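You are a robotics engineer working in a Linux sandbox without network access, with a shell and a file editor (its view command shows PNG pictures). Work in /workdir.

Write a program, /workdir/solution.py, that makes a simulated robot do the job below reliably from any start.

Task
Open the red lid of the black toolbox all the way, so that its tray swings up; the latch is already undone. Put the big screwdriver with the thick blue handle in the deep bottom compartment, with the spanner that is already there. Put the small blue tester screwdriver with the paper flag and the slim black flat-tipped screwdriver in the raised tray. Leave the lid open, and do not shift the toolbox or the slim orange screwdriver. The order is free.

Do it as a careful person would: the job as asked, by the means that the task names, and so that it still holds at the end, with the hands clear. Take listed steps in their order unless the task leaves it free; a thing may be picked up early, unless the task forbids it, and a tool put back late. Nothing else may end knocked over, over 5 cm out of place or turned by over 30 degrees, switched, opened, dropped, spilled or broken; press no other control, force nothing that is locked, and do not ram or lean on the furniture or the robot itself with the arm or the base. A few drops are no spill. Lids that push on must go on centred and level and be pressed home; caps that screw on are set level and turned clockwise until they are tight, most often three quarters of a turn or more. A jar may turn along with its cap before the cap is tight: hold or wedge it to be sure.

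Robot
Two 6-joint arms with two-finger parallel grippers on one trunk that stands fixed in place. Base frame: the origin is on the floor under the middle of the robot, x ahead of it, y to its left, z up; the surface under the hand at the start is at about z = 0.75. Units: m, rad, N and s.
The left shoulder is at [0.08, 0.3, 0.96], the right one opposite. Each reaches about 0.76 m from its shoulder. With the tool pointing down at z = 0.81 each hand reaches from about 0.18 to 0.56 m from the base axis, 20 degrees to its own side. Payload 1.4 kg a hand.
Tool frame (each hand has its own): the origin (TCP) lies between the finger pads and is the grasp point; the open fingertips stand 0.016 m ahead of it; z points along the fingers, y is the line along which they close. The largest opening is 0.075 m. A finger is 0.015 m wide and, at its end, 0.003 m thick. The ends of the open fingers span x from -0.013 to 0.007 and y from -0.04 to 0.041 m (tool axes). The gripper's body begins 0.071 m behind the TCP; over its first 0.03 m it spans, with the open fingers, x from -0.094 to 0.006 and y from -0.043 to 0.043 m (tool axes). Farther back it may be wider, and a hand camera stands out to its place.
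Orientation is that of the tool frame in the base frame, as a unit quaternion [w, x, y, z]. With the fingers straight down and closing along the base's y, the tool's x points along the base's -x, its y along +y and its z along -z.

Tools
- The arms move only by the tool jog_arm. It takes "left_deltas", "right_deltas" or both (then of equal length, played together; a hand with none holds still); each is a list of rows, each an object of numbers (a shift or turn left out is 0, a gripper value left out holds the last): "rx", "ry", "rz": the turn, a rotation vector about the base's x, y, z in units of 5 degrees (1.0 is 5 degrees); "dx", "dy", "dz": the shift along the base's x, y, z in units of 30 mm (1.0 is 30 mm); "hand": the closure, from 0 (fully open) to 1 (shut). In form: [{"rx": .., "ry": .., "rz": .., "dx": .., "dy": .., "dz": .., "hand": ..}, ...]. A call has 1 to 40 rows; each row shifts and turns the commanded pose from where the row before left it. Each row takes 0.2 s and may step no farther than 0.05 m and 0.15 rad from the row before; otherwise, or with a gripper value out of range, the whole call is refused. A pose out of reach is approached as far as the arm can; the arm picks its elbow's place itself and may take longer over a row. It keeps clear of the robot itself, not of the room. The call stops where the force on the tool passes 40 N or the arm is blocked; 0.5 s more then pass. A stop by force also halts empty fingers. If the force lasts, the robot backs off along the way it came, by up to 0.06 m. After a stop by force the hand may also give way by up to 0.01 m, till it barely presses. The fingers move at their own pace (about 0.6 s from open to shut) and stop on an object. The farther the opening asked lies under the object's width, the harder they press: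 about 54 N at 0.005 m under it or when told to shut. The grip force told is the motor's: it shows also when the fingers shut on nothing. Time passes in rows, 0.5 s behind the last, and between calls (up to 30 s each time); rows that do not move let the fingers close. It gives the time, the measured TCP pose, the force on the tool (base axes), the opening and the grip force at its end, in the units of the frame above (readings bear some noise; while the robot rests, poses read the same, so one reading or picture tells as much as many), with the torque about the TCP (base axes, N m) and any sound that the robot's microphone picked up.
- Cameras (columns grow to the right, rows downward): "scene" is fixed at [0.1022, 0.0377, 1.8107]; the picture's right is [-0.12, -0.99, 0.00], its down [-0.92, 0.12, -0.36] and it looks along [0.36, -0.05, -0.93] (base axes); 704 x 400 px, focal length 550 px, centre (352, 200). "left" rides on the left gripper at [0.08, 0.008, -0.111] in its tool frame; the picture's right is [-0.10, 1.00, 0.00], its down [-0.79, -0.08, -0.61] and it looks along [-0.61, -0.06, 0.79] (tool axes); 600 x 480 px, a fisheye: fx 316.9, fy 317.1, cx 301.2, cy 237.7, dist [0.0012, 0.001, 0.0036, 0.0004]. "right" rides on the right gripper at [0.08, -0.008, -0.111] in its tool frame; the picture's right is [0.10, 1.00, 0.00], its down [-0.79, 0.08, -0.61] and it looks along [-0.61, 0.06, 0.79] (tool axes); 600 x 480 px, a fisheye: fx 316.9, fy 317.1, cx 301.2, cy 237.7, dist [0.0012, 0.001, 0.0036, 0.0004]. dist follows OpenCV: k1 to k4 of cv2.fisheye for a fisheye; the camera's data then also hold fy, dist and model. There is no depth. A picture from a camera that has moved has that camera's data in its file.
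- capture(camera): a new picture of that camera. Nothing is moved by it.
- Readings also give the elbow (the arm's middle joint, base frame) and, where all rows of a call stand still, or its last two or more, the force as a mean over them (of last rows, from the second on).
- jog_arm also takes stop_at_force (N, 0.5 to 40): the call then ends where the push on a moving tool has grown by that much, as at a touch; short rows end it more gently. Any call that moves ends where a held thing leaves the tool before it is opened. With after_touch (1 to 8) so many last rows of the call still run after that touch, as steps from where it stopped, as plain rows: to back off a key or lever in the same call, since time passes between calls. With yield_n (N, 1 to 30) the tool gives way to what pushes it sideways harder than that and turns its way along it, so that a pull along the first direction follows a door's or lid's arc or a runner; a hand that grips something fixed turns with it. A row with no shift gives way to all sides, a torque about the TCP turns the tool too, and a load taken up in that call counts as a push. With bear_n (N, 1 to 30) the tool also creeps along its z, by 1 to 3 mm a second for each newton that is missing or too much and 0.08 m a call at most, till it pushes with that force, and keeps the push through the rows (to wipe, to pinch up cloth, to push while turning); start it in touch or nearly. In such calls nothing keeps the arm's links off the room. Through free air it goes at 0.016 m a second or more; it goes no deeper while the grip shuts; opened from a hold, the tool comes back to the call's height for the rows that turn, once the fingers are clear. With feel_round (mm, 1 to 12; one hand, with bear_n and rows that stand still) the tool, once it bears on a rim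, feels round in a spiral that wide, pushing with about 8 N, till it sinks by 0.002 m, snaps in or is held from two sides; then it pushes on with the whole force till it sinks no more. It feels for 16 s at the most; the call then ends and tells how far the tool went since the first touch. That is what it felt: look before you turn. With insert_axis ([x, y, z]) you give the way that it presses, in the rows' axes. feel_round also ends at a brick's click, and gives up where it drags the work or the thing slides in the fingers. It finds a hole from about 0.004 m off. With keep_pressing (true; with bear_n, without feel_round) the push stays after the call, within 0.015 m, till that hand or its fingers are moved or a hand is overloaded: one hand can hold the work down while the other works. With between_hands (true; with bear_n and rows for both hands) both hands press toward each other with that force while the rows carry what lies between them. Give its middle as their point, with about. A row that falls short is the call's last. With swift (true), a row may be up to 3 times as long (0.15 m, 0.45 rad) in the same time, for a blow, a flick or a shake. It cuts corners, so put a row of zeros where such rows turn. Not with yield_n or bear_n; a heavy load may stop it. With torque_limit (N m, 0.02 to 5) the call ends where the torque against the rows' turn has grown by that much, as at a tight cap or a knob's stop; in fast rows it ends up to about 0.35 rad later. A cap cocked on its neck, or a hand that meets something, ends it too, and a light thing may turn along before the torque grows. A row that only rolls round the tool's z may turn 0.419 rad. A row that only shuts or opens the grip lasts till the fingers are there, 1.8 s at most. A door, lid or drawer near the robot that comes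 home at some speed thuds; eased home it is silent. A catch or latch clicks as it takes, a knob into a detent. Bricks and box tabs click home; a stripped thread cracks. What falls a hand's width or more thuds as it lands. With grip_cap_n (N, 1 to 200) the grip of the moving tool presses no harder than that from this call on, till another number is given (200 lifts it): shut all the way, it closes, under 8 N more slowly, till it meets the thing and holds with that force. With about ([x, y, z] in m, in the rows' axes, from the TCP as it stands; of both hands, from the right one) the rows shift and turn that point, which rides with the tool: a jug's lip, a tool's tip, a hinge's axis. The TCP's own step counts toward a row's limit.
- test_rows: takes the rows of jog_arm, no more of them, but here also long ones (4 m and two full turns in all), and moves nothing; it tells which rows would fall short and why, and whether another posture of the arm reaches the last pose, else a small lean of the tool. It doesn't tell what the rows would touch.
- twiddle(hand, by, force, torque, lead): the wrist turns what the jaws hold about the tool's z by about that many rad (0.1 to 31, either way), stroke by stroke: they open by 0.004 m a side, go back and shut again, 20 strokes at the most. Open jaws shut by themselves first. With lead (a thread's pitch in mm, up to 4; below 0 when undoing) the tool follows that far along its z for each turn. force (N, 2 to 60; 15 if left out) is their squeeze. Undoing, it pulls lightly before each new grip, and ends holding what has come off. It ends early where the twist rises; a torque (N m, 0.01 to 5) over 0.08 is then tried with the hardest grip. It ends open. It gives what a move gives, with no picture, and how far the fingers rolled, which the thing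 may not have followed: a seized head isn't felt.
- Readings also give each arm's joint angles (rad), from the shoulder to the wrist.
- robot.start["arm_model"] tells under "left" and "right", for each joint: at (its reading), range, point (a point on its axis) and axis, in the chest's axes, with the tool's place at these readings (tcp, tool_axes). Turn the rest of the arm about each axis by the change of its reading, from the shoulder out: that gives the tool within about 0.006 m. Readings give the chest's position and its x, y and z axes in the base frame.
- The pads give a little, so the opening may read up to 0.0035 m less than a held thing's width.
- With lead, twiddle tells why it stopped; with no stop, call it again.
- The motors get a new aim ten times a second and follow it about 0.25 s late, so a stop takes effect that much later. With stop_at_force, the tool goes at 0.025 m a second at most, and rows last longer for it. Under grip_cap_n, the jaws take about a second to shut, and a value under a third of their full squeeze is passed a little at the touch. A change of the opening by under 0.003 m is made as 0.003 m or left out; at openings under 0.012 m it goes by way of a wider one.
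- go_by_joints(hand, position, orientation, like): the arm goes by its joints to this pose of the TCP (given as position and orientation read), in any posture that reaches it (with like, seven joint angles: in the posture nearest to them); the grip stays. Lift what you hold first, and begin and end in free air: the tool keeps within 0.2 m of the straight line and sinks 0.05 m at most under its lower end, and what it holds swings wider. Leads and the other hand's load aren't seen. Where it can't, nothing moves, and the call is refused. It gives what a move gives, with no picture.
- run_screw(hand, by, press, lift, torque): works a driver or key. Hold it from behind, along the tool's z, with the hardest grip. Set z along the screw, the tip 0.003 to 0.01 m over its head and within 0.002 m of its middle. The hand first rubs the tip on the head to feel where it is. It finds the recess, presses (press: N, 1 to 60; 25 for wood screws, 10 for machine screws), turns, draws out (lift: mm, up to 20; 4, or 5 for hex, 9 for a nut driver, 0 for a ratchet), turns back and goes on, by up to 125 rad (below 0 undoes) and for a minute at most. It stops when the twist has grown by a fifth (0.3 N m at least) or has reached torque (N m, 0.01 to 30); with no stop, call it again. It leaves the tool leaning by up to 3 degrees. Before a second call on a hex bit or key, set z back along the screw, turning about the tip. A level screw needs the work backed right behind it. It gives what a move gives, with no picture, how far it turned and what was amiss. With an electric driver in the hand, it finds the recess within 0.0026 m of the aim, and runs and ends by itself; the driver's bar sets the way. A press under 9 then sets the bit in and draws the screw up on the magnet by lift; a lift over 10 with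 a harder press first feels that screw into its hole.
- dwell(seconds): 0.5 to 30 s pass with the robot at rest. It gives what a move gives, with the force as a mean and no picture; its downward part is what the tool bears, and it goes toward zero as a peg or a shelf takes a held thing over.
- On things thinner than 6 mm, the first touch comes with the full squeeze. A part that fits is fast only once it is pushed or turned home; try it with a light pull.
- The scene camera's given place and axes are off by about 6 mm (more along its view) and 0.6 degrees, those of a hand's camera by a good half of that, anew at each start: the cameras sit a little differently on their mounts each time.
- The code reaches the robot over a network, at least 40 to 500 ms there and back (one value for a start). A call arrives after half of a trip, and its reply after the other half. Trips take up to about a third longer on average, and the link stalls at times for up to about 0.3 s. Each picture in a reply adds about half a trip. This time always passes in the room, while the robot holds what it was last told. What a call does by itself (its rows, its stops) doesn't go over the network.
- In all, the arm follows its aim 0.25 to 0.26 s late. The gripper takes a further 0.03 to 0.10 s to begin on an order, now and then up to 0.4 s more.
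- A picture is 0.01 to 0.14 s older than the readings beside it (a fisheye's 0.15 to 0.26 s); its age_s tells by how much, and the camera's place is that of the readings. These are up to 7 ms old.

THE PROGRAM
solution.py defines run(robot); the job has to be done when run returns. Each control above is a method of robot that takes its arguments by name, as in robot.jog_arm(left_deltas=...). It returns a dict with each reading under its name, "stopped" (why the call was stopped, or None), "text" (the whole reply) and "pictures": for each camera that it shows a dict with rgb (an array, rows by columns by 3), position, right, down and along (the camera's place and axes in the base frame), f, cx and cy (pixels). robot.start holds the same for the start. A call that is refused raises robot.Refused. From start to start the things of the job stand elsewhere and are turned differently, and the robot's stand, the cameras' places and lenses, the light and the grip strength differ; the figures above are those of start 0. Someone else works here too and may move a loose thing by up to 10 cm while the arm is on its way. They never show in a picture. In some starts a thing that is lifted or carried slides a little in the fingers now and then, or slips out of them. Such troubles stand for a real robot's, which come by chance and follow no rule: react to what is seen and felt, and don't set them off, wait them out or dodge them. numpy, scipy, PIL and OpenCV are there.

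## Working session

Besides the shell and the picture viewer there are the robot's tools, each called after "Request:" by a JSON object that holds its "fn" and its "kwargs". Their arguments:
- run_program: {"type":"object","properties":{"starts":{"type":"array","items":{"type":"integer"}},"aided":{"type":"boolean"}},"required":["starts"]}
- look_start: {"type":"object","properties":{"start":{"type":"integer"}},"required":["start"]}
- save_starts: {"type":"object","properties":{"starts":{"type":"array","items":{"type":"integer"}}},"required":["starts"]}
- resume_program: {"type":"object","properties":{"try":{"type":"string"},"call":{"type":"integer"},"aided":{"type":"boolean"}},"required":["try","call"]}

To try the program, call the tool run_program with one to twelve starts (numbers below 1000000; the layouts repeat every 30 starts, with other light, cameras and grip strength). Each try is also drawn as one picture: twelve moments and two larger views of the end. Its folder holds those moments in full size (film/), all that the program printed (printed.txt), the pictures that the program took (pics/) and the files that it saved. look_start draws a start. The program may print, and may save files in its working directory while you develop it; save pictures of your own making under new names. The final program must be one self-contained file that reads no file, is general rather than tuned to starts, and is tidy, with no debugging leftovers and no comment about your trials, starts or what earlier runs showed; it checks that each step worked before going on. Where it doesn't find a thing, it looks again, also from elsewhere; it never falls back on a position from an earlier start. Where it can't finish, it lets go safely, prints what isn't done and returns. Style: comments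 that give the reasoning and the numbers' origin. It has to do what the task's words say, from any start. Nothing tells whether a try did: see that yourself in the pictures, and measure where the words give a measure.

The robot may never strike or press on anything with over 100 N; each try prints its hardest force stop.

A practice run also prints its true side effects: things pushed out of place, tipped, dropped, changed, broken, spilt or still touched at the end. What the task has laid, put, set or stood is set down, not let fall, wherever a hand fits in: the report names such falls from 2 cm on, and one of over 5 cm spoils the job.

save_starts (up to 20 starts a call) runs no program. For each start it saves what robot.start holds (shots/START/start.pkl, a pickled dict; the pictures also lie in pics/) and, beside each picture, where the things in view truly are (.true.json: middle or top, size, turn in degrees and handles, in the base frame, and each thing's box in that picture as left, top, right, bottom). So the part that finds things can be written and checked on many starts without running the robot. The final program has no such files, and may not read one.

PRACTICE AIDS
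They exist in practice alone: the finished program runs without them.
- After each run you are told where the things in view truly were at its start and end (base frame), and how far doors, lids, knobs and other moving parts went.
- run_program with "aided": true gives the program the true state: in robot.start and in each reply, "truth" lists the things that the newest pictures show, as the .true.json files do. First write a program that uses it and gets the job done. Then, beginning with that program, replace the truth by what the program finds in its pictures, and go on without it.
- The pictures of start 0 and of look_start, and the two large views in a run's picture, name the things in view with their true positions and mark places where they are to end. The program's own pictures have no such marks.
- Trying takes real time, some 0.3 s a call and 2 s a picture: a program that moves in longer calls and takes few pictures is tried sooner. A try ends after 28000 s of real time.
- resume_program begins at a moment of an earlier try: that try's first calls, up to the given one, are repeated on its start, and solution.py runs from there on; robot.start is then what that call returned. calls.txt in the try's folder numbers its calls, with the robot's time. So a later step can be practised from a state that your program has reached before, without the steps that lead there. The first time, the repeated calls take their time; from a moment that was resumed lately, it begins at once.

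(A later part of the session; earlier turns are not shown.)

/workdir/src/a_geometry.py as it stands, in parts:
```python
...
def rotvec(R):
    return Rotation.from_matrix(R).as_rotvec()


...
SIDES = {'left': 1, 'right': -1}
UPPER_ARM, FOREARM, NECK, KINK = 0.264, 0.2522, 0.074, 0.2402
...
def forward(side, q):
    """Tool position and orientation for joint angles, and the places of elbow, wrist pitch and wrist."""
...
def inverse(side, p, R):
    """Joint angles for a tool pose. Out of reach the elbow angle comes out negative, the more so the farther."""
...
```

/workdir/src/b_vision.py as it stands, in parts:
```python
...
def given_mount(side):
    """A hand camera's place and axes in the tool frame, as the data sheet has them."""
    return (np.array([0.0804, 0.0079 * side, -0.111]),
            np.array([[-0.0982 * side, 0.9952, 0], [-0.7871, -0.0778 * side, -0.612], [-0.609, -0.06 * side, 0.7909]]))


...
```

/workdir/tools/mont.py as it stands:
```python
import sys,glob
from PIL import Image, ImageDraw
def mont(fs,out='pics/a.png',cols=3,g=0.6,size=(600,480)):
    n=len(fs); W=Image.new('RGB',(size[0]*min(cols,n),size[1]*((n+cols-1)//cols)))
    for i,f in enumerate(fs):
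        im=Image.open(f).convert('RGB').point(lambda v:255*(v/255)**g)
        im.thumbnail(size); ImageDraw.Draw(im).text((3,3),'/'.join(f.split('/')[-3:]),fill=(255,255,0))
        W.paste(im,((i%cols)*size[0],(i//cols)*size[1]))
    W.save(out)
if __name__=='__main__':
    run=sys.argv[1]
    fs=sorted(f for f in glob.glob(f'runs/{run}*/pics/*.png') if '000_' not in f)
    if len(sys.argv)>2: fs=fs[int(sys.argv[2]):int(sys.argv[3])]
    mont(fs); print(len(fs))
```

View /workdir/start0/pics/000_scene.png

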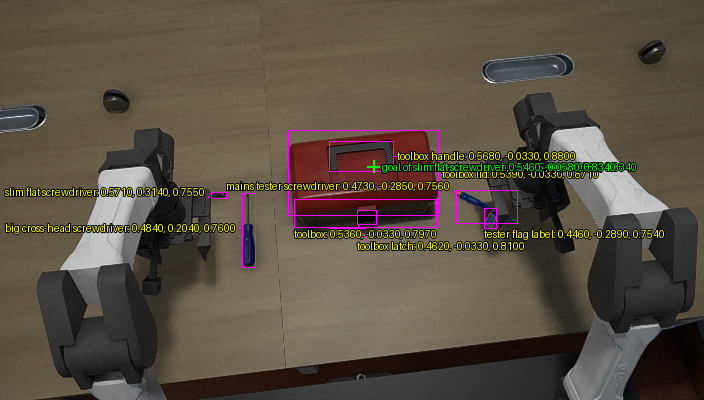

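```bash
cd /workdir; cat > /tmp/c1.py <<'E'
import pickle
exec(open('src/a_geometry.py').read())
np.set_printoptions(precision=4,suppress=True,linewidth=170)
for s in (0,1,2,7,24,29):
    d=pickle.load(open(f'shots/{s}/start.pkl','rb'))
    if s==0: print(d.keys()); print({k:v for k,v in d['pictures']['left'].items() if k!='rgb'})
    for h in SIDES:
        q=d[h+'_orientation']; R=Rotation.from_quat(np.roll(q,-1)).as_matrix(); p=np.array(d[h+'_position']); c=d['pictures'][h]
        print(s,h,R.T@(c['position']-p),R.T@c['along'],c['f'],c['cx'],inverse(SIDES[h],p,R),d['chest position'] if 'chest position' in d else '')
    c=d['pictures']['scene']; print(c['position'],c['along'],c['f'],c['rgb'].shape)
for q in ([1.3,0.35,1.35,1.1,0,0],[1.3,0.3,1.3,1.15,0,0]): print(forward(1,np.array(q)))
E
python3 /tmp/c1.py; python3 - <<'E'
import sys; sys.path.insert(0,'/workdir/tools')
from mont import mont
import os; os.chdir('/workdir')
mont(['runs/008_start0/pics/%s.png'%n for n in ('043_scene','003_right','008_right','037_right','040_right','042_right')])
E
```

```text
dict_keys(['stopped', 'text', 'time_s', 'left_position', 'left_orientation', 'left_force', 'left_wrist_torque', 'left_gripper_width', 'left_gripper_force', 'left_joint angles', 'left_elbow', 'right_position', 'right_orientation', 'right_force', 'right_wrist_torque', 'right_gripper_width', 'right_gripper_force', 'right_joint angles', 'right_elbow', 'chest position', 'chest axes', 'pictures', 'arm_model'])
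{'position': array([0.3182, 0.309 , 0.9951]), 'right': array([0.0981, 0.9951, 0.0096]), 'down': array([ 0.7808, -0.083 ,  0.6193]), 'along': array([ 0.617 , -0.0532, -0.7852]), 'f': 316.9, 'cx': 301.2, 'cy': 237.7, 'fy': 317.1, 'dist': array([0.0012, 0.001 , 0.0036, 0.0004]), 'model': 'fisheye', 'age_s': 0.234}
0 left [ 0.0801  0.0074 -0.111 ] [-0.6091 -0.0595  0.7909] 316.9 301.2 [ 0.003   0.4669  1.3828  1.0417  0.008  -0.0031] [0.0, -0.0001, 0.9601]
0 right [ 0.0799 -0.0092 -0.1115] [-0.6095  0.0616  0.7903] 316.9 301.2 [-0.0044  0.4691  1.3863  1.046  -0.008   0.0044] [0.0, -0.0001, 0.9601]
[0.1022 0.0377 1.8107] [ 0.3606 -0.0451 -0.9316] 549.5 (400, 704, 3)
1 left [ 0.0809  0.0079 -0.1111] [-0.6106 -0.059   0.7897] 316.9 301.2 [ 0.0008  0.4656  1.3827  1.0551  0.006  -0.0048] [-0.0, -0.0, 0.9601]
1 right [ 0.0809 -0.0072 -0.1114] [-0.6104  0.0604  0.7898] 316.9 301.2 [ 0.0049  0.4689  1.3859  1.0566 -0.006   0.0051] [-0.0, -0.0, 0.9601]
[0.2693 0.1761 1.8452] [ 0.0723 -0.1422 -0.9872] 484.0 (400, 704, 3)
2 left [ 0.0806  0.0082 -0.111 ] [-0.6092 -0.0594  0.7908] 316.9 301.2 [-0.0043  0.4658  1.3829  1.0527  0.006  -0.0057] [-0.0001, 0.0001, 0.9601]
2 right [ 0.0805 -0.007  -0.1115] [-0.6086  0.0586  0.7913] 316.9 301.2 [-0.0011  0.465   1.3875  1.045   0.006   0.0051] [-0.0001, 0.0001, 0.9601]
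[ 0.149  -0.2326  1.8684] [ 0.2707  0.1052 -0.9569] 549.5 (400, 704, 3)
7 left [ 0.0801  0.0077 -0.1111] [-0.6103 -0.059   0.79  ] 316.9 301.2 [ 0.0061  0.4666  1.382   1.0547  0.004  -0.0041] [-0.0, 0.0, 0.9601]
7 right [ 0.0795 -0.008  -0.1113] [-0.6094  0.0585  0.7907] 316.9 301.2 [-0.0002  0.4659  1.385   1.0446  0.008   0.0062] [-0.0, 0.0, 0.9601]
[ 0.4467 -0.2943  1.8633] [ 0.0311  0.1821 -0.9828] 436.9 (400, 704, 3)
24 left [ 0.0801  0.0076 -0.1109] [-0.6081 -0.0585  0.7917] 316.9 301.2 [-0.0051  0.4671  1.381   1.0472  0.006  -0.0049] [0.0, -0.0001, 0.96]
24 right [ 0.08   -0.0085 -0.1112] [-0.6094  0.06    0.7906] 316.9 301.2 [-1.0488  0.4371  1.4404  1.0227 -0.0099  1.0468] [0.0, -0.0001, 0.96]
[ 0.4373 -0.293   1.9475] [ 0.0201  0.1339 -0.9908] 421.8 (400, 704, 3)
29 left [ 0.0811  0.008  -0.111 ] [-0.6109 -0.06    0.7894] 316.9 301.2 [-0.0053  0.4666  1.3749  1.0739  0.004  -0.0047] [-0.0, 0.0001, 0.9601]
29 right [ 0.0812 -0.007  -0.1115] [-0.6102  0.0586  0.7901] 316.9 301.2 [0.0043 0.4677 1.3854 1.0442 0.006  0.0037] [-0.0, 0.0001, 0.9601]
[ 0.6973 -0.3282  2.1367] [-0.164   0.2706 -0.9486] 549.5 (400, 704, 3)
(array([0.1512, 0.6285, 0.9313]), array([[-0.2661, -0.9636,  0.0271],
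       [-0.9586,  0.2675,  0.0975],
       [-0.1012,  0.    , -0.9949]]), array([[0.0896, 0.4065, 1.208 ],
       [0.1565, 0.6475, 1.1755],
       [0.1585, 0.6547, 1.1019]]))
(array([0.1517, 0.6302, 0.9599]), array([[-0.2644, -0.9636,  0.0403],
       [-0.9525,  0.2675,  0.1453],
       [-0.1508,  0.    , -0.9886]]), array([[0.0862, 0.3944, 1.2122],
       [0.1537, 0.6374, 1.2048],
       [0.1566, 0.6481, 1.1317]]))
```

View /workdir/pics/a.png

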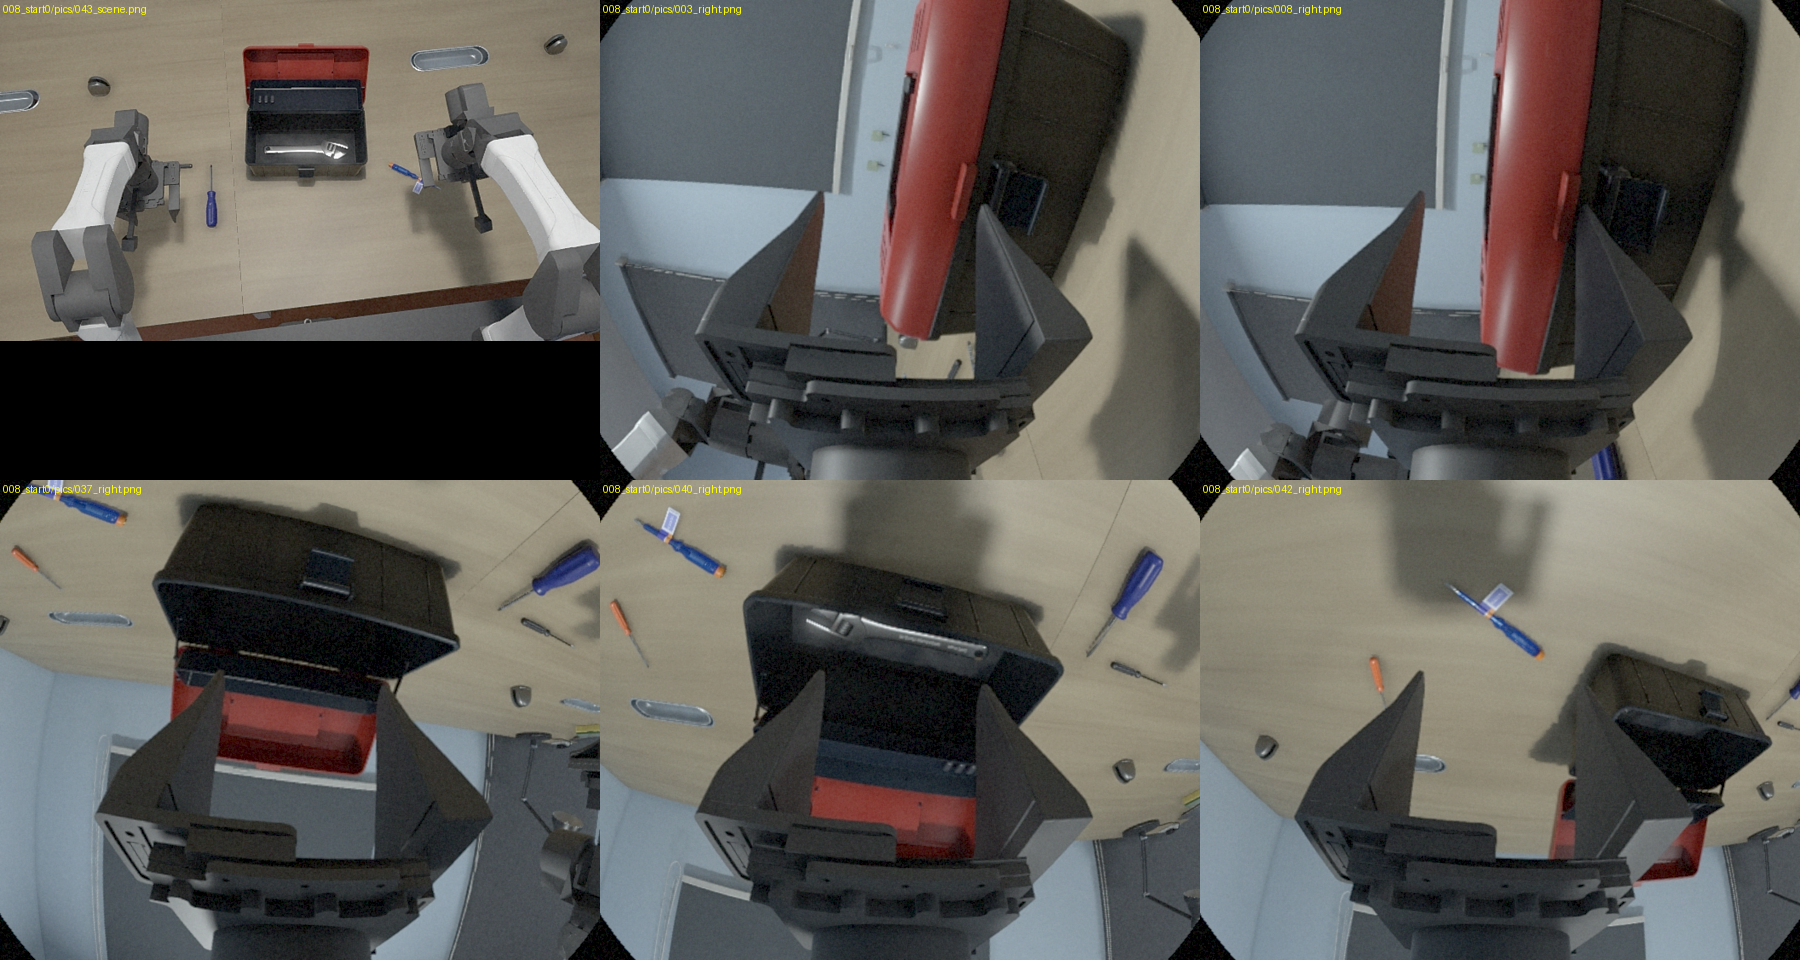

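```bash
cd /workdir; cat > /tmp/c2.py <<'E'
import pickle
exec(open('src/a_geometry.py').read()+open('src/b_vision.py').read())
np.set_printoptions(precision=2,suppress=True,linewidth=170)
L=pickle.load(open('runs/008_start0/log.pkl','rb'))
for e in L:
    if 'right' not in e['pictures']: continue
    c=e['pictures']['right']; d=e['state']; h='right'
    R=Rotation.from_quat(np.roll(d[h+'_orientation'],-1)).as_matrix(); p=np.array(d[h+'_position'])
    eye,axes=given_mount(-1); R2=np.array([c[k] for k in ('right','down','along')]).T@axes; p2=c['position']-R2@eye
    j=np.array(d[h+'_joint angles']); q=np.array([j[0],j[1],j[3]-KINK,j[4],-(j[5]-np.pi/2),-j[6]])
    print((p2-p)*1e3,rotvec(R2@R.T)*1e3,(inverse(-1,p,R)-q)*1e3,(inverse(-1,p2,R2)-q)*1e3,c['age_s'])
print(L[0]['state']['text']); print(L[0].keys())
E
python3 /tmp/c2.py
```

```text
[ 0.75 -1.1   0.7 ] [ 2.13  1.3  -0.4 ] [ 2.86  1.19 -0.11 -2.56 -1.46  2.88] [-0.27 -4.17  3.16  2.47  1.64 -2.04] 0.197
[ 1.1  -0.97  0.68] [ 1.45  0.81 -0.33] [ 1.13 -0.4   1.09 -1.7  -2.13 -0.04] [-2.44 -4.12  2.76  1.51  1.22 -2.55] 0.175
[ 0.92 -1.28  0.42] [ 2.27 -0.09 -1.07] [ 2.94 -0.35  0.19 -0.33 -2.53 -0.99] [-0.53 -2.88  2.52 -0.32 -0.19 -3.2 ] 0.196
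[ 1.04 -1.2   0.76] [1.17 0.84 1.58] [ 1.98  0.59 -0.75 -0.37 -3.92 -1.95] [-1.83 -4.04  3.3   0.51  1.49 -3.23] 0.195
[ 0.63 -1.21  0.68] [ 1.65 -0.49  0.79] [ 1.28 -0.43 -0.95  3.68 -2.76 -2.34] [-1.63 -3.95  3.34  0.89  0.83 -2.44] 0.171
[ 0.66 -1.26  0.63] [ 2.4   0.53 -0.11] [ 1.91  0.77  1.59 -1.07 -2.18 -0.26] [-1.13 -3.47  4.5   1.3   1.12 -3.31] 0.174
[ 0.28 -1.06  0.36] [ 2.18 -0.18 -0.2 ] [ 1.51  0.23 -0.27  0.92 -1.85 -0.21] [-0.45 -2.72  2.83  0.66  0.03 -2.3 ] 0.19
[ 0.56 -0.97  0.56] [ 1.92 -1.1   0.48] [ 0.84 -1.6   1.3   2.94 -2.15 -2.5 ] [-1.47 -3.78  3.5   1.03  0.61 -3.03] 0.175
[ 0.96 -1.45  0.55] [ 1.93 -0.6   0.15] [ 1.74 -0.03  0.86  0.85 -3.19 -1.17] [-1.72 -2.25  2.68  0.24  0.45 -2.34] 0.188
[ 0.94 -1.15  0.71] [ 1.54 -0.65 -0.6 ] [ 1.46 -2.01  2.11  0.82 -2.2  -1.93] [-1.29 -3.14  1.45  1.68 -0.15 -2.89] 0.174
[ 0.57 -1.28  0.86] [ 3.11  0.04 -1.25] [ 0.82 -1.07  3.09 -3.5   0.13  1.49] [-1.55 -3.94  3.72 -0.58  1.36 -2.07] 0.176
[ 0.59 -1.11  0.93] [ 3.75 -0.34  2.43] [ 3.    0.55 -1.16  0.61 -5.09  1.73] [ 0.4  -4.29  3.63  0.52  0.12 -1.84] 0.185
[ 0.57 -1.07  1.09] [ 3.73  0.13 -1.25] [ 0.69 -1.13  5.32 -3.47 -0.87  0.61] [-1.26 -3.68  4.45  0.85 -0.03 -3.86] 0.167
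[ 0.87 -1.21  0.67] [1.21 0.53 0.54] [ 1.3   0.5   0.13  0.32 -1.89 -1.42] [-2.03 -3.22  2.36  2.08  1.89 -2.77] 0.178
[ 1.   -1.18  0.2 ] [ 1.93 -0.96 -0.82] [ 1.35 -0.9  -2.64  4.09  0.45 -1.08] [-2.81 -2.95  0.12  0.05  2.87  1.64] 0.19
[ 1.19 -1.75  0.8 ] [ 2.19  0.17 -3.03] [-0.02  1.94 -6.63  2.88 -1.14  0.23] [ -5.05   2.04 -10.1    4.99   1.17   1.78] 0.173
[ 0.93 -1.27  0.36] [ 0.86 -0.45 -1.39] [ 0.47 -0.41 -3.56  2.44  0.03  0.72] [-3.94  2.22 -8.03  3.74  1.58  3.47] 0.189
time_s: 5.5
left_position: [0.3994, 0.3027, 0.8849]
left_orientation: [0.005, 0.0, 1.0, 0.004]
left_force: [0.7, 1.2, -0.3]
left_wrist_torque: [0.02, 0.01, 0.0]
left_gripper_width: 0.0749
left_gripper_force: 0.0
left_joint angles: [-0.003, 0.466, 0.0, 1.627, 1.038, 1.578, -0.003]
left_elbow: [0.1988, 0.3, 1.196]
right_position: [0.4145, -0.0302, 0.8892]
right_orientation: [0.452, -0.477, 0.547, -0.52]
right_force: [-1.6, -1.6, 2.9]
right_wrist_torque: [-0.03, 0.03, -0.01]
right_gripper_width: 0.0749
right_gripper_force: 0.0
right_joint angles: [1.042, 0.826, 0.0, 2.14, -1.257, 2.749, -1.443]
right_elbow: [0.1681, -0.115, 1.139]
right joints allow a turn about the tool's z of: [3.316, -0.524]
chest position: [0.0, -0.0001, 0.9601]
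chest axes: [[1.0, 0.0, 0.0], [0.0, 1.0, 0.0], [0.0, 0.0, 1.0]]
dict_keys(['stopped', 'text', 'taken', 'truth', 'pictures', 'state', 'mount'])
```

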